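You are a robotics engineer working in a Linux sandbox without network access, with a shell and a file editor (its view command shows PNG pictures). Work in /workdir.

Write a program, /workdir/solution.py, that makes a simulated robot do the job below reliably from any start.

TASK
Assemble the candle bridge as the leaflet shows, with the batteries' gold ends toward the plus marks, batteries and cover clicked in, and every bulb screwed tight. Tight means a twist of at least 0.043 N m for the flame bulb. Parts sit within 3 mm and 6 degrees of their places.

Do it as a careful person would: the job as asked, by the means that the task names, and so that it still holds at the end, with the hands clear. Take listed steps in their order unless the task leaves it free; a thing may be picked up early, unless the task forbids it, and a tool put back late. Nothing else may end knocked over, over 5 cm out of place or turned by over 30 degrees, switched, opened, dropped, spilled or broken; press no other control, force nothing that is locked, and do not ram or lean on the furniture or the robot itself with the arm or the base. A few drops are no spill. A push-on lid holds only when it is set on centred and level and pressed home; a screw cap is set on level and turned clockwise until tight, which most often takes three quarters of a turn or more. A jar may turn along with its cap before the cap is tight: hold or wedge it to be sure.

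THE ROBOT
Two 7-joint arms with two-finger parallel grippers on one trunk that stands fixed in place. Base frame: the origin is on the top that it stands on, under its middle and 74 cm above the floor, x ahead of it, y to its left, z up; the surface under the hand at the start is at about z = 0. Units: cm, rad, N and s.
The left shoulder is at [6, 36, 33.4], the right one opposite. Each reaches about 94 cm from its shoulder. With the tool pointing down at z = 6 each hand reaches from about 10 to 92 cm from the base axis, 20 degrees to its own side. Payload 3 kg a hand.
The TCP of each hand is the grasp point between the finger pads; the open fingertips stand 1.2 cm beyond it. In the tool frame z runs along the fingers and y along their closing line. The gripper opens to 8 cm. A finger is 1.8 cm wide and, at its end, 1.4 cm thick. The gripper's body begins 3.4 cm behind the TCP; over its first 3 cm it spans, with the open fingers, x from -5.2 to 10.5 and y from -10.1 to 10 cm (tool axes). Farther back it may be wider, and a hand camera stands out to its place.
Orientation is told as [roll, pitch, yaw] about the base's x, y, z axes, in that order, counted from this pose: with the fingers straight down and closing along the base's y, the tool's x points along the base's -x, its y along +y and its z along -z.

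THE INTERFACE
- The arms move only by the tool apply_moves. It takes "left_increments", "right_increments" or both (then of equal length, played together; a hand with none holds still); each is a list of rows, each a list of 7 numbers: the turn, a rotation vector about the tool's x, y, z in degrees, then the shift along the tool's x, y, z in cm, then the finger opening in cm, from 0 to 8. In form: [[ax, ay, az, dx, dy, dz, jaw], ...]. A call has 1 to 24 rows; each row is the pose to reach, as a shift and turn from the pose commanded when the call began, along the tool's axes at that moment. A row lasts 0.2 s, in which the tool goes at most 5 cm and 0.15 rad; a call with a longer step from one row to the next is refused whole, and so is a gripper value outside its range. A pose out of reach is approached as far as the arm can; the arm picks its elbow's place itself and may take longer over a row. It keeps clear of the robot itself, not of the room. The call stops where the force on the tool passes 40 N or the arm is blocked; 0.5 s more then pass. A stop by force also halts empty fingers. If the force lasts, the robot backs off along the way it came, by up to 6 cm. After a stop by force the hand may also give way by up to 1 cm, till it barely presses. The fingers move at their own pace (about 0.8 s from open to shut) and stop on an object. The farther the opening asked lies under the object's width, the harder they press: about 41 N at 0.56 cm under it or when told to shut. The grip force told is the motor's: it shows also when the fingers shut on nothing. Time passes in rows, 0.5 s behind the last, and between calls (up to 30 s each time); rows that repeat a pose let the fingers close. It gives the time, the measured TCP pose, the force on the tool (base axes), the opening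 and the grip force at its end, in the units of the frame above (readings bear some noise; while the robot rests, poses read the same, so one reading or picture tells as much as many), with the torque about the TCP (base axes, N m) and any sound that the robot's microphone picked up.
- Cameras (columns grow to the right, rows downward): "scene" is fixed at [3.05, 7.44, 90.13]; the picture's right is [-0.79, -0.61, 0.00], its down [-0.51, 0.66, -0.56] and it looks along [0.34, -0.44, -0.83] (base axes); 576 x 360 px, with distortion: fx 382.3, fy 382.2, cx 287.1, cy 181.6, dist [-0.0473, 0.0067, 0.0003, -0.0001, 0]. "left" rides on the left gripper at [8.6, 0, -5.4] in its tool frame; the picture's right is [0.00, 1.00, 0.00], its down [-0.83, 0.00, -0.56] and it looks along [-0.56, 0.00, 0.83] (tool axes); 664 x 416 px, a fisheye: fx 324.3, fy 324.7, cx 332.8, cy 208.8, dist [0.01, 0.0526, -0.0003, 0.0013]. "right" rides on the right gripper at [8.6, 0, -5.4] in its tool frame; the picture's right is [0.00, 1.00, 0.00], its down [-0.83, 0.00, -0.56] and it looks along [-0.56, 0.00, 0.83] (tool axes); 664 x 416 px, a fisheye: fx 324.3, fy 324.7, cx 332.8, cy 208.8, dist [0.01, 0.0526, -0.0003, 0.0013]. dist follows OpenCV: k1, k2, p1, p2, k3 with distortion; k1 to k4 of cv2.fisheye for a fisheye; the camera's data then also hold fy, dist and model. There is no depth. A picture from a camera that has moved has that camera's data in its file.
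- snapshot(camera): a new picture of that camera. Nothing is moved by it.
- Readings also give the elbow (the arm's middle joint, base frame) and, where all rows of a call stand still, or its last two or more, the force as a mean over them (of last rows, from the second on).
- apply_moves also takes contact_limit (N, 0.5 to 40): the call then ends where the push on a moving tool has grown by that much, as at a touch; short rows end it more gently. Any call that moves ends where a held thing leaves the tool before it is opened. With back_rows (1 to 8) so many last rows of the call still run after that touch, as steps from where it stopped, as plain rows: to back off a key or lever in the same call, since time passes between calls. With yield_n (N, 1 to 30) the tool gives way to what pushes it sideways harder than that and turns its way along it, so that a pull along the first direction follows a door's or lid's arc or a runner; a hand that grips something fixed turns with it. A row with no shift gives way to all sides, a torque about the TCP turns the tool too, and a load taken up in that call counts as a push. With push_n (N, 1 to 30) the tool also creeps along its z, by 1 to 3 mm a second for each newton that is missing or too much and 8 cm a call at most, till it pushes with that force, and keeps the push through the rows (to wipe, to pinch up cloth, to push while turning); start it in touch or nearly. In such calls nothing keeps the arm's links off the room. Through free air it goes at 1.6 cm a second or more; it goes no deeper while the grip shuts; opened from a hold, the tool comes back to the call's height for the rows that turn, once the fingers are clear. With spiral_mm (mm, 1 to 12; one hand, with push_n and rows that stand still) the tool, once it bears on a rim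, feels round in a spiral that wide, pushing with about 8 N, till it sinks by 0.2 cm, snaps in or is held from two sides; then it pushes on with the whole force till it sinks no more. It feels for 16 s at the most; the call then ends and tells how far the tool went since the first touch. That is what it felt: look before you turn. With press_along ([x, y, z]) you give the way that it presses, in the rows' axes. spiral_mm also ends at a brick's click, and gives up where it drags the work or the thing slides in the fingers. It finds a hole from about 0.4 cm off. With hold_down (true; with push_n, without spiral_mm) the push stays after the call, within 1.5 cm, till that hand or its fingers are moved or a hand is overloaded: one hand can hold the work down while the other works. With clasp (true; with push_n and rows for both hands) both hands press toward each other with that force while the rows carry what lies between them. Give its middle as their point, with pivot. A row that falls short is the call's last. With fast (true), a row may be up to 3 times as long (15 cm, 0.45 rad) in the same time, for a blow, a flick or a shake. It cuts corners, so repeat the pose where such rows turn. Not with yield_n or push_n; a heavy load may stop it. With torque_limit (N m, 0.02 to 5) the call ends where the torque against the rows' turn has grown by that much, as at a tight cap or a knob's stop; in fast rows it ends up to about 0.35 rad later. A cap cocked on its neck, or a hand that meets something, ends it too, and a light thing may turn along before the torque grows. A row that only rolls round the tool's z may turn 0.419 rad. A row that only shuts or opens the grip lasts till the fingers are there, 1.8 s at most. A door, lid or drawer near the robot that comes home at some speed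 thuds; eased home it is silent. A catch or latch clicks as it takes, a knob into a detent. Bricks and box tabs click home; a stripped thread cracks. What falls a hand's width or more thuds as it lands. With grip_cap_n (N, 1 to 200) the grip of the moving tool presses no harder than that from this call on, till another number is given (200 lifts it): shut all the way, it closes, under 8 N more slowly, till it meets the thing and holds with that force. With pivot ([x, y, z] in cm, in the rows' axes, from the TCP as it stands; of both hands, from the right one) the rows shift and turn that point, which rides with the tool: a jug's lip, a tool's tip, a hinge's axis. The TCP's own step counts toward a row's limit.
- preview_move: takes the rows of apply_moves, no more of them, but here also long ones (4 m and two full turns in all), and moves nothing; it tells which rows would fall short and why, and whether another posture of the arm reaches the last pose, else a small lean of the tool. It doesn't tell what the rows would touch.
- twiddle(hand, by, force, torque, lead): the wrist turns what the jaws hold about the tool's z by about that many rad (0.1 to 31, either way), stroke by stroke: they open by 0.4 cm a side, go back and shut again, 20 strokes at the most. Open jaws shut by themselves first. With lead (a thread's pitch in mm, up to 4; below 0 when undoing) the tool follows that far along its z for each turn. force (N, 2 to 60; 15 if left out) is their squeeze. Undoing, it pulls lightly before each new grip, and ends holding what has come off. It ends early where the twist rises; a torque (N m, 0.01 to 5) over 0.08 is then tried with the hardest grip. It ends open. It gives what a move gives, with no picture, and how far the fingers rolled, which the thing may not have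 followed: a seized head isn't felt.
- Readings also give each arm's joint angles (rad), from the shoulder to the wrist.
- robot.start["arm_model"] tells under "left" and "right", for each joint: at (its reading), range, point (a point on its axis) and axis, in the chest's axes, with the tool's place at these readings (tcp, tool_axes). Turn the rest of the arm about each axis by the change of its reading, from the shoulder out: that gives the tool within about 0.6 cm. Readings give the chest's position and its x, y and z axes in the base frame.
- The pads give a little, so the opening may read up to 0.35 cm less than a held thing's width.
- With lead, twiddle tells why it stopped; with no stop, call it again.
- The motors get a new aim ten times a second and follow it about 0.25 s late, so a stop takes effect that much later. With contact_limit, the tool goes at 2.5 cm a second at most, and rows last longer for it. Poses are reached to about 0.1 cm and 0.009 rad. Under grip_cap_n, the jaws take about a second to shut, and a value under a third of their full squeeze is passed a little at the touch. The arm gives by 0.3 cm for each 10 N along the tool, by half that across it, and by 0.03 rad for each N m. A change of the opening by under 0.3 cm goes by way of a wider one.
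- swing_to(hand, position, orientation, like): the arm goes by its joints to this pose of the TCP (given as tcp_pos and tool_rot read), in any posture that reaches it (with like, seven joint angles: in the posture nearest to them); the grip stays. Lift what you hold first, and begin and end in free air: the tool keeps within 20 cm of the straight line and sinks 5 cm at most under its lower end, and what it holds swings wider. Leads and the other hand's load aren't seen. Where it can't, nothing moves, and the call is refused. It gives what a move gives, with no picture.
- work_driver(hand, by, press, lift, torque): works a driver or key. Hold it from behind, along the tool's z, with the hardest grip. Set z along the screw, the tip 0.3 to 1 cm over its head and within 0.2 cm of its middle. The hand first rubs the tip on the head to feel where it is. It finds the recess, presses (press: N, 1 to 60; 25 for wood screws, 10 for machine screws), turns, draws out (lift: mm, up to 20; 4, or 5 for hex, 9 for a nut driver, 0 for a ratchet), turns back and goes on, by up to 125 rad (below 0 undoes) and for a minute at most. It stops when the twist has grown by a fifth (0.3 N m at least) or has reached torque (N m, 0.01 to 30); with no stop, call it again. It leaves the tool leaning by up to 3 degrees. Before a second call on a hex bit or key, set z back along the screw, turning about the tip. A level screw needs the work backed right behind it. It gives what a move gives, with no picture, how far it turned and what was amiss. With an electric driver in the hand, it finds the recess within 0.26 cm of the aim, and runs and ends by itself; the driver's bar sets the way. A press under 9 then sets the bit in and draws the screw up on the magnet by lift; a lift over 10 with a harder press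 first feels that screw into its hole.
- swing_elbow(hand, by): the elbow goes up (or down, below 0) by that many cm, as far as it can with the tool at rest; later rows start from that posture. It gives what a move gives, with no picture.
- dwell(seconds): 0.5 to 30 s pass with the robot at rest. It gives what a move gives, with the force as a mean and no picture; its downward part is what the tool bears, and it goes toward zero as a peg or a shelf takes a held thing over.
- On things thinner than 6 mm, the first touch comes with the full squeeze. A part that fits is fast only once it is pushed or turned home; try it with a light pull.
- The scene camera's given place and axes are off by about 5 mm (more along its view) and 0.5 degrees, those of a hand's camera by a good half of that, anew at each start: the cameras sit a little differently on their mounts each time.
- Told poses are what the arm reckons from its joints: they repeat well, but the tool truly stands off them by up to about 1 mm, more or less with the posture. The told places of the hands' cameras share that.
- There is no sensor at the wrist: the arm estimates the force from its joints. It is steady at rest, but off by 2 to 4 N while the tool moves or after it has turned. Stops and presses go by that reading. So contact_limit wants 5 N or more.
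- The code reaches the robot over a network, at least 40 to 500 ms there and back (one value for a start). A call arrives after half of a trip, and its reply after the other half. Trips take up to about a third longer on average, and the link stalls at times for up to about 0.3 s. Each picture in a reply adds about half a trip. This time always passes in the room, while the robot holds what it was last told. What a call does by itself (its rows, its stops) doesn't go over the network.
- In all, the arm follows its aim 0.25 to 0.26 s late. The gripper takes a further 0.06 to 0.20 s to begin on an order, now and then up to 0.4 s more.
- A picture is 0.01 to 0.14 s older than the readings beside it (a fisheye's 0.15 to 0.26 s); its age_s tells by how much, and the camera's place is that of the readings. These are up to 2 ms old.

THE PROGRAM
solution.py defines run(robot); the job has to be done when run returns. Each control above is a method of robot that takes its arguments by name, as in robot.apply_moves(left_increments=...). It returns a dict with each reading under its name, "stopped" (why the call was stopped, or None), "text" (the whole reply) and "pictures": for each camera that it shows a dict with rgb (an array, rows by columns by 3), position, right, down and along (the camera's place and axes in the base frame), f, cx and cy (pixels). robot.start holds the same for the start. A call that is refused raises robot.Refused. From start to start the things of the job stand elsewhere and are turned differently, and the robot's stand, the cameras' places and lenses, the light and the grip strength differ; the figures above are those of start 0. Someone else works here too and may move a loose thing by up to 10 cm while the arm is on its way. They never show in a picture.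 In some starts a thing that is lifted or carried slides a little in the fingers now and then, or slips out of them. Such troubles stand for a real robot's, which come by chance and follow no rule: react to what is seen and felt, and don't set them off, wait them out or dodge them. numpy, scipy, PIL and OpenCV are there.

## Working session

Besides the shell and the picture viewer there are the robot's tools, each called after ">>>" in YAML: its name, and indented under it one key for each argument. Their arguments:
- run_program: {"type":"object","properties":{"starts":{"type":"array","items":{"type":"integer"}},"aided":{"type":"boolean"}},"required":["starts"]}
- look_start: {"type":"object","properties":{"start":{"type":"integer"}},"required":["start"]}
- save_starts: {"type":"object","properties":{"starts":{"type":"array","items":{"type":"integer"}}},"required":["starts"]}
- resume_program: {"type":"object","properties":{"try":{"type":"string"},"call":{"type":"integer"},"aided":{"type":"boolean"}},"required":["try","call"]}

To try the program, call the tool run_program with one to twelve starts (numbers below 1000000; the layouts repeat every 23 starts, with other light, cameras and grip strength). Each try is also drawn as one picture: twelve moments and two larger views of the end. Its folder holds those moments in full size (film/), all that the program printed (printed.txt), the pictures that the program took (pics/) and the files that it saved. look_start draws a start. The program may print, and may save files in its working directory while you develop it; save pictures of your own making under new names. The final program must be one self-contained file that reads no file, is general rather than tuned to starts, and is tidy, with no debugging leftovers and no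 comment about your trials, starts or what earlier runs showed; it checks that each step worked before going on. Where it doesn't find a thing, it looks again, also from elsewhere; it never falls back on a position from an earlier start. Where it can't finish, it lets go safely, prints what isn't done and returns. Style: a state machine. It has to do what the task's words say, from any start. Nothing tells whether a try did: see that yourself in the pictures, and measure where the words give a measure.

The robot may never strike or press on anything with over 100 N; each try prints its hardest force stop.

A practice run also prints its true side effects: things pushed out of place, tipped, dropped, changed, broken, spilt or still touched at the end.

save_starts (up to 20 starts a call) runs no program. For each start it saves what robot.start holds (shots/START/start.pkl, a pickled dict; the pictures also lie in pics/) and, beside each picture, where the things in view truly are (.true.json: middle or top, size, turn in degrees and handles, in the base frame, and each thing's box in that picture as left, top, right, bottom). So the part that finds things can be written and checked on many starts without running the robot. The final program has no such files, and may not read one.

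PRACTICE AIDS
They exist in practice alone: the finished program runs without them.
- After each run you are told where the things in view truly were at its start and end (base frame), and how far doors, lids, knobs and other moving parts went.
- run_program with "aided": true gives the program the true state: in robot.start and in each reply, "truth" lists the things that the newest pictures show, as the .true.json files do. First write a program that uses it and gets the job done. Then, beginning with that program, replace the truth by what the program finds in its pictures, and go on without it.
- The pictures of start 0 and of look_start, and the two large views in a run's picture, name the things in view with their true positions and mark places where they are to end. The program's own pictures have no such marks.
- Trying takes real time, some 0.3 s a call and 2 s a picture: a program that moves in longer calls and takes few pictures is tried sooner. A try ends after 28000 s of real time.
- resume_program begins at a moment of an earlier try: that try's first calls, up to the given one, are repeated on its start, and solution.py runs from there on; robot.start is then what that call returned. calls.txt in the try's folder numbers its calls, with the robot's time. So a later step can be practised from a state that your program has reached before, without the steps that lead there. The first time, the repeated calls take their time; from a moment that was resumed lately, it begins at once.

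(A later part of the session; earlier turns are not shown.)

View /workdir/v/scene.png

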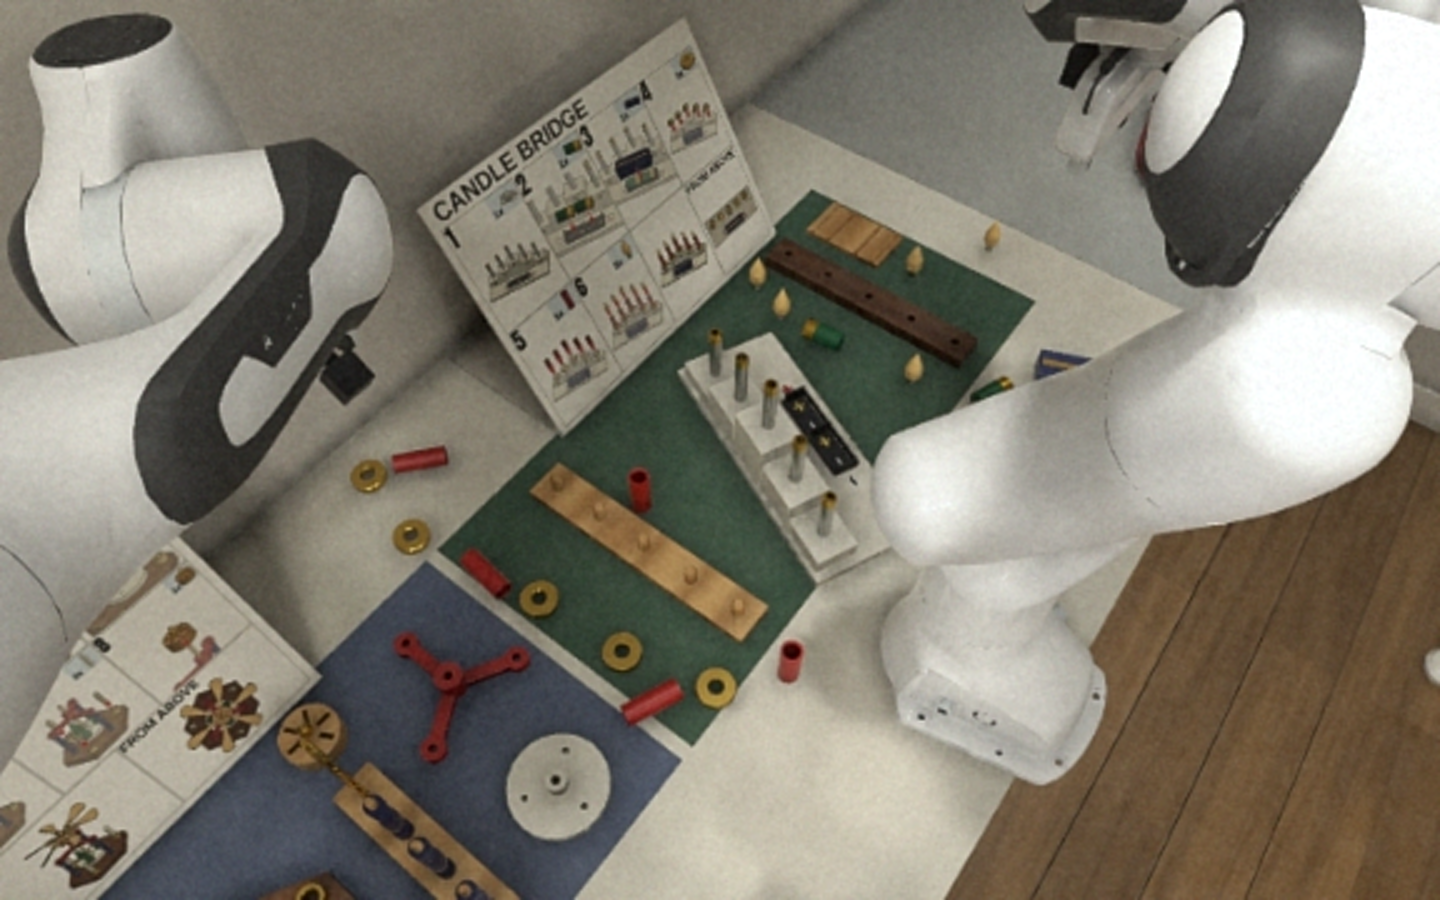

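View /workdir/v/right.png

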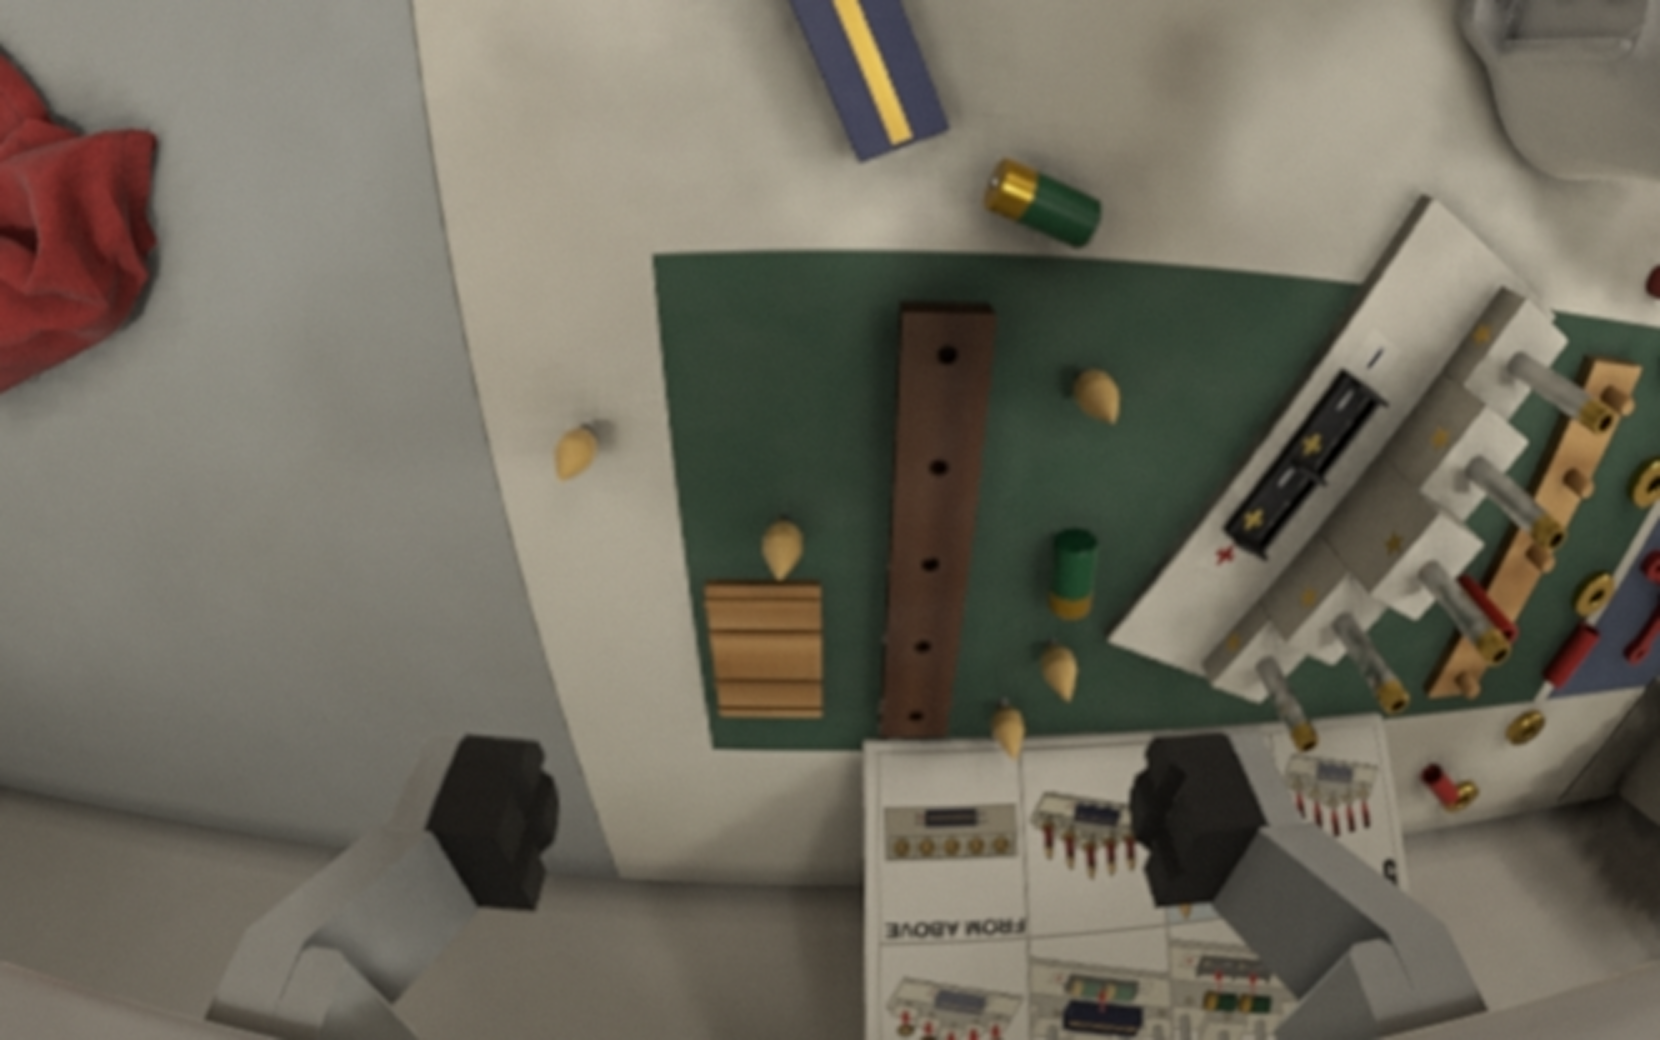

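```bash
cd /workdir; python3 -c "
import cv2, numpy as np
for g in range(4):
    ims=[]
    for s in range(g*6,g*6+6):
        if s>22: im=np.zeros((360,576,3),np.uint8)
        else:
            im=cv2.imread(f'shots/{s}/pics/000_scene.png')
        im=cv2.resize(im,None,fx=1.5,fy=1.5,interpolation=cv2.INTER_CUBIC)
        cv2.putText(im,str(s),(10,30),0,1,(0,0,255),2)
        ims.append(im)
    cv2.imwrite(f'v/m{g}.png',np.vstack([np.hstack(ims[i:i+2]) for i in (0,2,4)]))
"
python3 -c "
import json,pickle,collections
for s in range(23):
    th={}
    for c in ['scene','left','right']:
        for t in json.load(open(f'shots/{s}/pics/000_{c}.true.json'))['things']:
            th[(t['name'],tuple(t['centre']))]=t
    d=pickle.load(open(f'shots/{s}/start.pkl','rb'))
    print('==',s,d['left_tcp_pos'],d['right_tcp_pos'],d['chest position'],d['pictures']['scene']['position'])
    by=collections.defaultdict(list)
    for (n,c),t in th.items(): by[n].append(t)
    for n in sorted(by):
        print('  ',n,by[n][0]['size'],' '.join('(%.0f,%.0f,%.1f y%d t%d)'%(*t['centre'],t['yaw'],t['tilt']) for t in by[n]))
"
```

```text
== 0 [55.33, -8.76, 34.65] [19.25, -75.82, 31.93] [-0.02, 0.0, 33.4] [ 3.05  7.44 90.13]
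   candle bridge [32.0, 13.0, 14.8] (33,-46,7.4 y-25 t0)
   candle sleeve [2.2, 2.2, 5.8] (18,-24,2.9 y-177 t0) (26,-13,1.0 y-24 t90) (42,-30,2.9 y148 t0) (65,-19,1.0 y-40 t90) (49,-13,1.0 y-96 t90)
   drip ring [4.0, 4.0, 1.1] (22,-18,0.6 y-45 t0) (59,-12,0.6 y-32 t0) (32,-16,0.6 y96 t0) (43,-15,0.6 y26 t0) (68,-14,0.6 y75 t0)
   flame bulb [2.0, 2.0, 5.2] (45,-62,2.6 y53 t0) (27,-63,2.6 y63 t0) (30,-89,2.6 y119 t0) (51,-64,2.6 y25 t0) (36,-79,2.6 y0 t0)
== 1 [61.87, 14.02, 28.26] [59.49, -35.18, 30.18] [-0.01, -0.01, 33.39] [  10.46 -101.08   40.32]
   battery [5.0, 2.6, 2.6] (46,-50,1.3 y18 t0)
   candle bridge [32.0, 13.0, 14.8] (35,-7,7.4 y83 t0)
   candle sleeve [2.2, 2.2, 5.8] (28,18,2.9 y-80 t0) (53,22,2.9 y56 t0) (51,-14,2.9 y60 t0) (18,15,1.0 y-13 t90) (42,24,2.9 y-154 t0)
   drip ring [4.0, 4.0, 1.1] (17,1,0.6 y-70 t0) (46,23,0.6 y-94 t0) (17,22,0.6 y-23 t0) (16,9,0.6 y171 t0) (48,7,0.6 y-138 t0)
   flame bulb [2.0, 2.0, 5.2] (48,-1,2.6 y171 t0) (48,-22,2.6 y170 t0) (18,-18,2.6 y-67 t0) (36,-38,2.6 y106 t0)
== 2 [64.28, 19.57, 25.83] [50.26, -27.14, 33.99] [-0.0, -0.01, 33.37] [-70.81 171.97 133.4 ]
   battery [5.0, 2.6, 2.6] (57,-30,1.3 y-155 t0) (50,2,1.3 y-65 t0)
   battery cover [12.4, 4.0, 3.1] (28,-37,1.6 y-25 t0)
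   candle bridge [32.0, 13.0, 14.8] (32,1,7.4 y-87 t0)
   candle sleeve [2.2, 2.2, 5.8] (62,41,1.0 y169 t90) (54,31,2.9 y-34 t0) (30,28,2.9 y-73 t0) (50,19,2.9 y-170 t0)
   drip ring [4.0, 4.0, 1.1] (23,35,0.6 y-24 t0) (61,28,0.6 y-60 t0) (61,36,0.6 y-104 t0) (47,36,0.6 y-12 t0)
   flame bulb [2.0, 2.0, 5.2] (16,2,2.6 y-84 t0) (19,-10,2.6 y31 t0) (59,-23,2.6 y-112 t0) (46,-11,2.6 y-75 t0)
== 3 [62.75, 21.93, 30.03] [55.2, -24.79, 35.54] [0.0, -0.02, 33.39] [  4.23   4.5  106.9 ]
   candle bridge [32.0, 13.0, 14.8] (36,-9,7.4 y-86 t0)
   candle sleeve [2.2, 2.2, 5.8] (52,16,2.9 y-77 t0) (30,25,1.0 y36 t90) (52,23,2.9 y-168 t0) (45,26,2.9 y-60 t0) (23,23,2.9 y-113 t0)
   drip ring [4.0, 4.0, 1.1] (10,-6,0.6 y-92 t0) (58,27,0.6 y-38 t0) (7,11,0.6 y177 t0) (34,21,0.6 y73 t0) (19,30,0.6 y119 t0)
   flame bulb [2.0, 2.0, 5.2] (22,-4,2.6 y-74 t0) (49,-16,2.6 y-127 t0) (48,-1,2.6 y147 t0) (43,-47,2.6 y91 t0) (8,-16,2.6 y-91 t0)
== 4 [66.73, 16.91, 26.34] [45.93, -35.62, 34.58] [-0.0, 0.01, 33.39] [ -3.41   0.5  112.77]
   candle bridge [32.0, 13.0, 14.8] (33,2,7.4 y-90 t0)
   candle sleeve [2.2, 2.2, 5.8] (34,38,2.9 y63 t0) (14,21,2.9 y-151 t0) (26,35,4.0 y132 t0) (23,0,2.9 y-77 t0) (47,6,2.9 y-157 t0)
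   drip ring [4.0, 4.0, 1.1] (26,35,0.6 y-70 t0) (47,10,0.6 y98 t0) (58,42,0.6 y-28 t0) (9,23,0.6 y-104 t0) (49,31,0.6 y39 t0)
   flame bulb [2.0, 2.0, 5.2] (44,-1,2.6 y-105 t0) (27,-36,2.6 y21 t0) (36,-33,2.6 y144 t0) (28,-26,2.6 y102 t0) (50,-9,2.6 y130 t0)
== 5 [55.19, -6.22, 29.24] [32.92, -48.55, 30.5] [-0.01, -0.0, 33.39] [-12.53  29.5  126.3 ]
   candle bridge [32.0, 13.0, 14.8] (29,-39,7.4 y-91 t0)
   candle sleeve [2.2, 2.2, 5.8] (43,-23,2.9 y168 t0) (22,-1,2.9 y-129 t0) (19,-45,2.9 y-118 t0) (54,-13,2.9 y-105 t0) (49,-48,2.9 y81 t0)
   drip ring [4.0, 4.0, 1.1] (24,-9,0.6 y-22 t0) (17,-14,0.6 y66 t0) (66,-11,0.6 y-88 t0) (31,-5,0.6 y59 t0) (50,-25,0.6 y50 t0)
   flame bulb [2.0, 2.0, 5.2] (4,-49,2.6 y19 t0) (16,-74,2.6 y-73 t0) (43,-30,2.6 y-104 t0) (39,-52,2.6 y153 t0) (45,-40,2.6 y-29 t0)
== 6 [53.33, 3.63, 27.86] [57.34, -35.95, 27.85] [-0.01, 0.02, 33.41] [  0.74  -2.37 108.49]
   candle bridge [32.0, 13.0, 14.8] (13,-16,7.4 y7 t0)
   candle sleeve [2.2, 2.2, 5.8] (44,2,2.9 y179 t0) (18,24,2.9 y156 t0) (18,-0,2.9 y-63 t0) (31,1,2.9 y17 t0) (11,12,2.9 y-85 t0)
   drip ring [4.0, 4.0, 1.1] (6,18,0.6 y123 t0) (35,20,0.6 y3 t0) (52,21,0.6 y105 t0) (30,7,0.6 y10 t0) (44,24,0.6 y163 t0)
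   flame bulb [2.0, 2.0, 5.2] (43,-8,2.6 y122 t0) (39,-16,2.6 y102 t0) (14,-2,2.6 y157 t0) (40,-49,2.6 y-71 t0) (37,-7,2.6 y-138 t0)
== 7 [59.31, 27.17, 26.17] [53.92, -16.82, 31.04] [-0.03, 0.01, 33.39] [ -5.12  10.04 113.43]
   candle bridge [32.0, 13.0, 14.8] (23,-1,7.4 y28 t0)
   candle sleeve [2.2, 2.2, 5.8] (24,28,2.9 y-147 t0) (43,33,2.9 y-68 t0) (49,12,2.9 y37 t0) (11,11,1.0 y-81 t90) (44,17,2.9 y134 t0)
   drip ring [4.0, 4.0, 1.1] (16,17,0.6 y-146 t0) (29,39,0.6 y71 t0) (52,31,0.6 y110 t0) (64,28,0.6 y-29 t0) (36,34,0.6 y170 t0)
   flame bulb [2.0, 2.0, 5.2] (8,-18,2.6 y85 t0) (48,-3,2.6 y135 t0) (46,-12,2.6 y9 t0) (37,-33,2.6 y128 t0) (44,10,2.6 y-50 t0)
== 8 [55.58, -6.64, 35.99] [41.36, -51.45, 36.52] [0.01, 0.01, 33.39] [  1.08 -92.24  75.75]
   candle bridge [32.0, 13.0, 14.8] (22,-20,7.4 y-5 t0)
   candle sleeve [2.2, 2.2, 5.8] (17,4,2.9 y-108 t0) (51,-14,2.9 y-51 t0) (51,-25,2.9 y-16 t0) (58,14,2.9 y-52 t0) (60,7,1.0 y48 t90)
   drip ring [4.0, 4.0, 1.1] (24,17,0.6 y14 t0) (57,10,0.6 y53 t0) (28,-3,0.6 y110 t0) (55,18,0.6 y94 t0) (40,-4,0.6 y-174 t0)
   flame bulb [2.0, 2.0, 5.2] (58,-51,2.6 y143 t0) (56,-46,2.6 y-64 t0) (39,-33,2.6 y175 t0) (48,-57,2.6 y165 t0) (45,-17,2.6 y-23 t0)
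== 9 [53.36, 12.86, 34.8] [51.61, -39.16, 27.88] [0.01, -0.01, 33.41] [ 11.74 -85.17  67.61]
   candle bridge [32.0, 13.0, 14.8] (33,-10,7.4 y92 t0)
   candle sleeve [2.2, 2.2, 5.8] (50,3,2.9 y95 t0) (44,10,1.0 y-177 t90) (56,26,2.9 y160 t0) (22,7,2.9 y73 t0) (30,30,2.9 y28 t0)
   drip ring [4.0, 4.0, 1.1] (50,24,0.6 y-106 t0) (21,-17,0.6 y157 t0) (15,15,0.6 y27 t0) (31,26,0.6 y-112 t0) (48,7,0.6 y-163 t0)
   flame bulb [2.0, 2.0, 5.2] (28,10,2.6 y-56 t0) (46,-13,2.6 y7 t0) (44,-22,2.6 y-142 t0) (54,-35,2.6 y163 t0) (43,-47,2.6 y-64 t0)
== 10 [50.82, 17.57, 29.21] [46.8, -35.37, 26.18] [-0.01, -0.01, 33.4] [ -6.03 -79.03  80.32]
   battery [5.0, 2.6, 2.6] (63,-34,1.3 y-172 t0) (61,-41,1.3 y-141 t0)
   candle bridge [32.0, 13.0, 14.8] (33,-10,7.4 y-89 t0)
   candle sleeve [2.2, 2.2, 5.8] (34,12,4.1 y-43 t0) (61,24,2.9 y-118 t0) (49,6,2.9 y-31 t0) (52,18,2.9 y23 t0)
   drip ring [4.0, 4.0, 1.1] (46,4,0.6 y-46 t0) (21,28,0.6 y-59 t0) (58,20,0.6 y70 t0) (46,-18,0.6 y-9 t0) (58,28,0.6 y159 t0)
   flame bulb [2.0, 2.0, 5.2] (22,-18,2.6 y22 t0) (48,-5,2.6 y6 t0) (47,-13,2.6 y9 t0) (43,-7,2.6 y-109 t0)
== 11 [53.92, 32.74, 27.0] [65.34, -10.19, 26.92] [0.01, 0.01, 33.41] [12.24 70.99 73.25]
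   battery [5.0, 2.6, 2.6] (27,-31,1.3 y-137 t0)
   candle bridge [32.0, 13.0, 14.8] (34,3,7.4 y-88 t0)
   candle sleeve [2.2, 2.2, 5.8] (25,39,2.9 y-160 t0) (34,39,2.9 y-108 t0) (61,30,2.9 y101 t0) (54,40,2.9 y-59 t0) (50,31,2.9 y-111 t0)
   drip ring [4.0, 4.0, 1.1] (17,20,0.6 y-63 t0) (42,36,0.6 y-165 t0) (63,28,0.6 y-30 t0) (33,32,0.6 y40 t0)
   flame bulb [2.0, 2.0, 5.2] (50,-11,2.6 y151 t0) (29,-27,1.0 y-175 t90) (20,-36,2.6 y78 t0) (50,8,2.6 y-114 t0) (49,-5,2.6 y48 t0)
== 12 [55.58, -6.65, 33.89] [40.74, -55.94, 32.29] [0.01, 0.01, 33.39] [ -2.24 -77.94  96.38]
   battery [5.0, 2.6, 2.6] (45,-29,1.3 y86 t0) (18,-65,1.3 y141 t0)
   candle bridge [32.0, 13.0, 14.8] (25,-22,7.4 y-79 t0)
   candle sleeve [2.2, 2.2, 5.8] (12,-16,2.9 y16 t0) (43,-22,2.9 y-95 t0) (49,5,2.9 y144 t0) (25,12,2.9 y137 t0) (38,8,2.9 y-156 t0)
   drip ring [4.0, 4.0, 1.1] (59,13,0.6 y97 t0) (-2,-10,0.6 y-86 t0) (51,8,0.6 y-7 t0) (42,-12,0.6 y-48 t0)
   flame bulb [2.0, 2.0, 5.2] (38,-19,2.6 y-155 t0) (40,-35,2.6 y16 t0) (12,-47,2.6 y176 t0) (12,-54,2.6 y27 t0)
== 13 [57.05, 30.0, 30.11] [49.1, -24.37, 32.44] [0.0, -0.01, 33.4] [  6.36 -81.9   75.1 ]
   battery [5.0, 2.6, 2.6] (33,-36,1.3 y-4 t0)
   candle bridge [32.0, 13.0, 14.8] (31,-8,7.4 y-85 t0)
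   candle sleeve [2.2, 2.2, 5.8] (18,27,2.9 y101 t0) (32,29,2.9 y81 t0) (14,13,1.8 y58 t74) (54,30,2.9 y-98 t0) (45,25,2.9 y-34 t0)
   drip ring [4.0, 4.0, 1.1] (17,12,0.6 y-28 t0) (30,21,0.6 y56 t0) (48,3,0.6 y-132 t0) (66,21,0.6 y11 t0)
   flame bulb [2.0, 2.0, 5.2] (63,-32,2.6 y26 t0) (18,-10,2.6 y-121 t0) (49,-12,2.6 y-131 t0) (48,-48,2.6 y-80 t0) (43,-21,2.6 y-165 t0)
== 14 [58.39, 10.25, 36.32] [55.18, -40.16, 35.29] [-0.0, -0.01, 33.41] [  9.62 -13.11 104.72]
   candle bridge [32.0, 13.0, 14.8] (32,-9,7.4 y-93 t0)
   candle sleeve [2.2, 2.2, 5.8] (43,-16,2.9 y-34 t0) (35,29,2.9 y-154 t0) (50,24,1.0 y91 t90) (22,8,1.0 y0 t90) (20,21,2.9 y-22 t0)
   drip ring [4.0, 4.0, 1.1] (17,20,0.6 y-176 t0) (53,21,0.6 y156 t0) (43,1,0.6 y-77 t0) (44,25,0.6 y-107 t0) (51,3,0.6 y103 t0)
   flame bulb [2.0, 2.0, 5.2] (16,3,2.6 y-23 t0) (35,-46,2.6 y70 t0) (18,-5,2.6 y-149 t0) (45,-23,2.6 y-177 t0) (21,-12,2.6 y101 t0)
== 15 [52.73, 31.51, 35.64] [51.92, -14.35, 27.57] [0.01, 0.01, 33.41] [ 7.18 74.36 69.89]
   candle bridge [32.0, 13.0, 14.8] (33,2,7.4 y-90 t0)
   candle sleeve [2.2, 2.2, 5.8] (54,40,2.9 y130 t0) (45,14,2.9 y-4 t0) (21,-5,2.9 y10 t0) (25,32,1.0 y-6 t90) (46,33,2.9 y47 t0)
   drip ring [4.0, 4.0, 1.1] (26,38,0.6 y-20 t0) (21,16,0.6 y18 t0) (15,26,0.6 y-100 t0) (66,31,0.6 y151 t0) (37,32,0.6 y73 t0)
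   flame bulb [2.0, 2.0, 5.2] (21,5,2.6 y52 t0) (35,-30,2.6 y-138 t0) (38,-40,2.6 y111 t0) (16,-5,2.6 y-142 t0) (50,-34,3.4 y-28 t0)
== 16 [55.17, -9.39, 27.7] [39.39, -57.74, 28.09] [0.0, 0.01, 33.41] [-7.6  19.3  91.02]
   candle bridge [32.0, 13.0, 14.8] (27,-30,7.4 y98 t0)
   candle sleeve [2.2, 2.2, 5.8] (44,1,2.9 y-85 t0) (16,-1,2.9 y-35 t0) (15,-23,2.9 y-21 t0) (28,-9,2.9 y-144 t0) (65,0,4.0 y-137 t0)
   drip ring [4.0, 4.0, 1.1] (7,-20,0.6 y-156 t0) (10,-6,0.6 y-42 t0) (40,-20,0.6 y99 t0) (29,1,0.6 y91 t0) (66,-1,0.6 y-66 t0)
   flame bulb [2.0, 2.0, 5.2] (16,-54,2.6 y94 t0) (23,-60,2.6 y36 t0) (39,-32,2.6 y-80 t0) (60,-62,2.6 y76 t0) (42,-43,2.6 y-112 t0)
== 17 [55.51, 7.41, 30.9] [50.07, -44.84, 26.29] [-0.01, 0.0, 33.39] [12.84 58.58 70.46]
   candle bridge [32.0, 13.0, 14.8] (36,-19,7.4 y-86 t0)
   candle sleeve [2.2, 2.2, 5.8] (50,14,2.9 y-174 t0) (65,14,4.0 y144 t0) (51,12,1.0 y86 t90) (36,13,2.9 y16 t0) (22,19,2.9 y-1 t0)
   drip ring [4.0, 4.0, 1.1] (24,12,0.6 y92 t0) (46,13,0.6 y-83 t0) (64,14,0.6 y-140 t0) (33,19,0.6 y-109 t0) (48,-8,0.6 y57 t0)
   flame bulb [2.0, 2.0, 5.2] (35,-59,2.6 y78 t0) (20,-22,2.6 y-110 t0) (58,-44,2.6 y-36 t0) (48,-22,2.6 y-32 t0) (55,-48,3.4 y40 t0)
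== 18 [62.7, -7.36, 29.85] [6.92, -77.98, 27.28] [-0.0, 0.01, 33.41] [   5.3  -140.44   57.72]
   candle bridge [32.0, 13.0, 14.8] (20,-58,7.4 y-176 t0)
   candle sleeve [2.2, 2.2, 5.8] (38,-21,2.9 y-29 t0) (28,-21,2.9 y-179 t0) (45,-14,4.0 y-141 t0) (20,-33,2.9 y36 t0) (46,-39,2.9 y112 t0)
   drip ring [4.0, 4.0, 1.1] (40,-44,0.6 y55 t0) (22,-37,0.6 y152 t0) (64,-20,0.6 y132 t0) (34,-21,0.6 y-165 t0) (45,-15,0.6 y-98 t0)
   flame bulb [2.0, 2.0, 5.2] (8,-69,2.6 y40 t0) (13,-70,2.6 y-176 t0) (64,-82,2.6 y-65 t0) (44,-58,2.6 y82 t0) (39,-88,2.6 y46 t0)
== 19 [49.97, 15.96, 31.53] [58.58, -33.27, 35.18] [-0.0, -0.01, 33.39] [-11.55   7.09 113.55]
   candle bridge [32.0, 13.0, 14.8] (33,2,7.4 y-89 t0)
   candle sleeve [2.2, 2.2, 5.8] (36,22,4.1 y60 t0) (10,11,2.9 y147 t0) (17,29,2.9 y88 t0) (47,16,2.9 y-151 t0) (51,37,2.9 y-152 t0)
   drip ring [4.0, 4.0, 1.1] (24,32,0.6 y117 t0) (8,8,0.6 y74 t0) (17,1,0.6 y147 t0) (44,7,0.6 y82 t0) (44,15,0.6 y-146 t0)
   flame bulb [2.0, 2.0, 5.2] (28,-27,2.6 y-1 t0) (20,-9,2.6 y-54 t0) (15,-10,2.6 y25 t0) (45,-10,2.6 y105 t0) (58,-26,2.6 y-135 t0)
== 20 [49.93, 29.37, 28.03] [59.14, -22.28, 29.74] [-0.02, 0.01, 33.41] [ -8.61 -14.37 111.73]
   candle bridge [32.0, 13.0, 14.8] (33,-0,7.4 y-95 t0)
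   candle sleeve [2.2, 2.2, 5.8] (20,41,2.9 y65 t0) (26,40,2.9 y0 t0) (17,3,2.9 y-104 t0) (16,9,2.9 y81 t0) (23,9,2.9 y5 t0)
   drip ring [4.0, 4.0, 1.1] (22,39,0.6 y-163 t0) (21,17,0.6 y3 t0) (47,-2,0.6 y148 t0) (32,36,0.6 y-150 t0) (44,32,0.6 y-14 t0)
   flame bulb [2.0, 2.0, 5.2] (10,-13,2.6 y119 t0) (57,-22,2.6 y-135 t0) (23,-30,2.6 y-172 t0) (12,-20,2.6 y-150 t0) (20,-10,2.6 y-39 t0)
== 21 [64.9, 16.85, 28.66] [61.53, -29.85, 26.97] [0.0, 0.0, 33.41] [ -2.97   2.91 109.11]
   candle bridge [32.0, 13.0, 14.8] (24,1,7.4 y-90 t0)
   candle sleeve [2.2, 2.2, 5.8] (35,6,2.9 y141 t0) (52,-0,2.9 y7 t0) (21,29,2.9 y14 t0) (47,28,1.0 y176 t90) (55,40,2.9 y167 t0)
   drip ring [4.0, 4.0, 1.1] (11,24,0.6 y32 t0) (44,9,0.6 y122 t0) (10,9,0.6 y-173 t0) (36,34,0.6 y25 t0) (56,32,0.6 y33 t0)
   flame bulb [2.0, 2.0, 5.2] (35,-16,2.6 y81 t0) (60,-30,2.6 y170 t0) (38,-8,2.6 y-144 t0) (38,11,2.6 y-97 t0) (37,1,2.6 y-120 t0)
== 22 [54.17, -4.6, 31.36] [44.43, -53.03, 27.4] [-0.0, 0.01, 33.4] [-18.08  17.88  88.69]
   candle bridge [32.0, 13.0, 14.8] (33,-28,7.4 y-90 t0)
   candle sleeve [2.2, 2.2, 5.8] (44,6,2.9 y-153 t0) (45,-12,2.9 y-29 t0) (17,4,2.9 y-118 t0) (49,5,2.9 y-27 t0) (25,10,2.9 y88 t0)
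   drip ring [4.0, 4.0, 1.1] (12,0,0.6 y-142 t0) (23,4,0.6 y8 t0) (22,-20,0.6 y-15 t0) (39,3,0.6 y-54 t0) (48,-14,0.6 y113 t0)
   flame bulb [2.0, 2.0, 5.2] (12,-24,2.6 y35 t0) (19,-16,2.6 y-147 t0) (36,-58,2.6 y85 t0) (23,-28,2.6 y-143 t0) (60,-65,2.6 y-20 t0)
```

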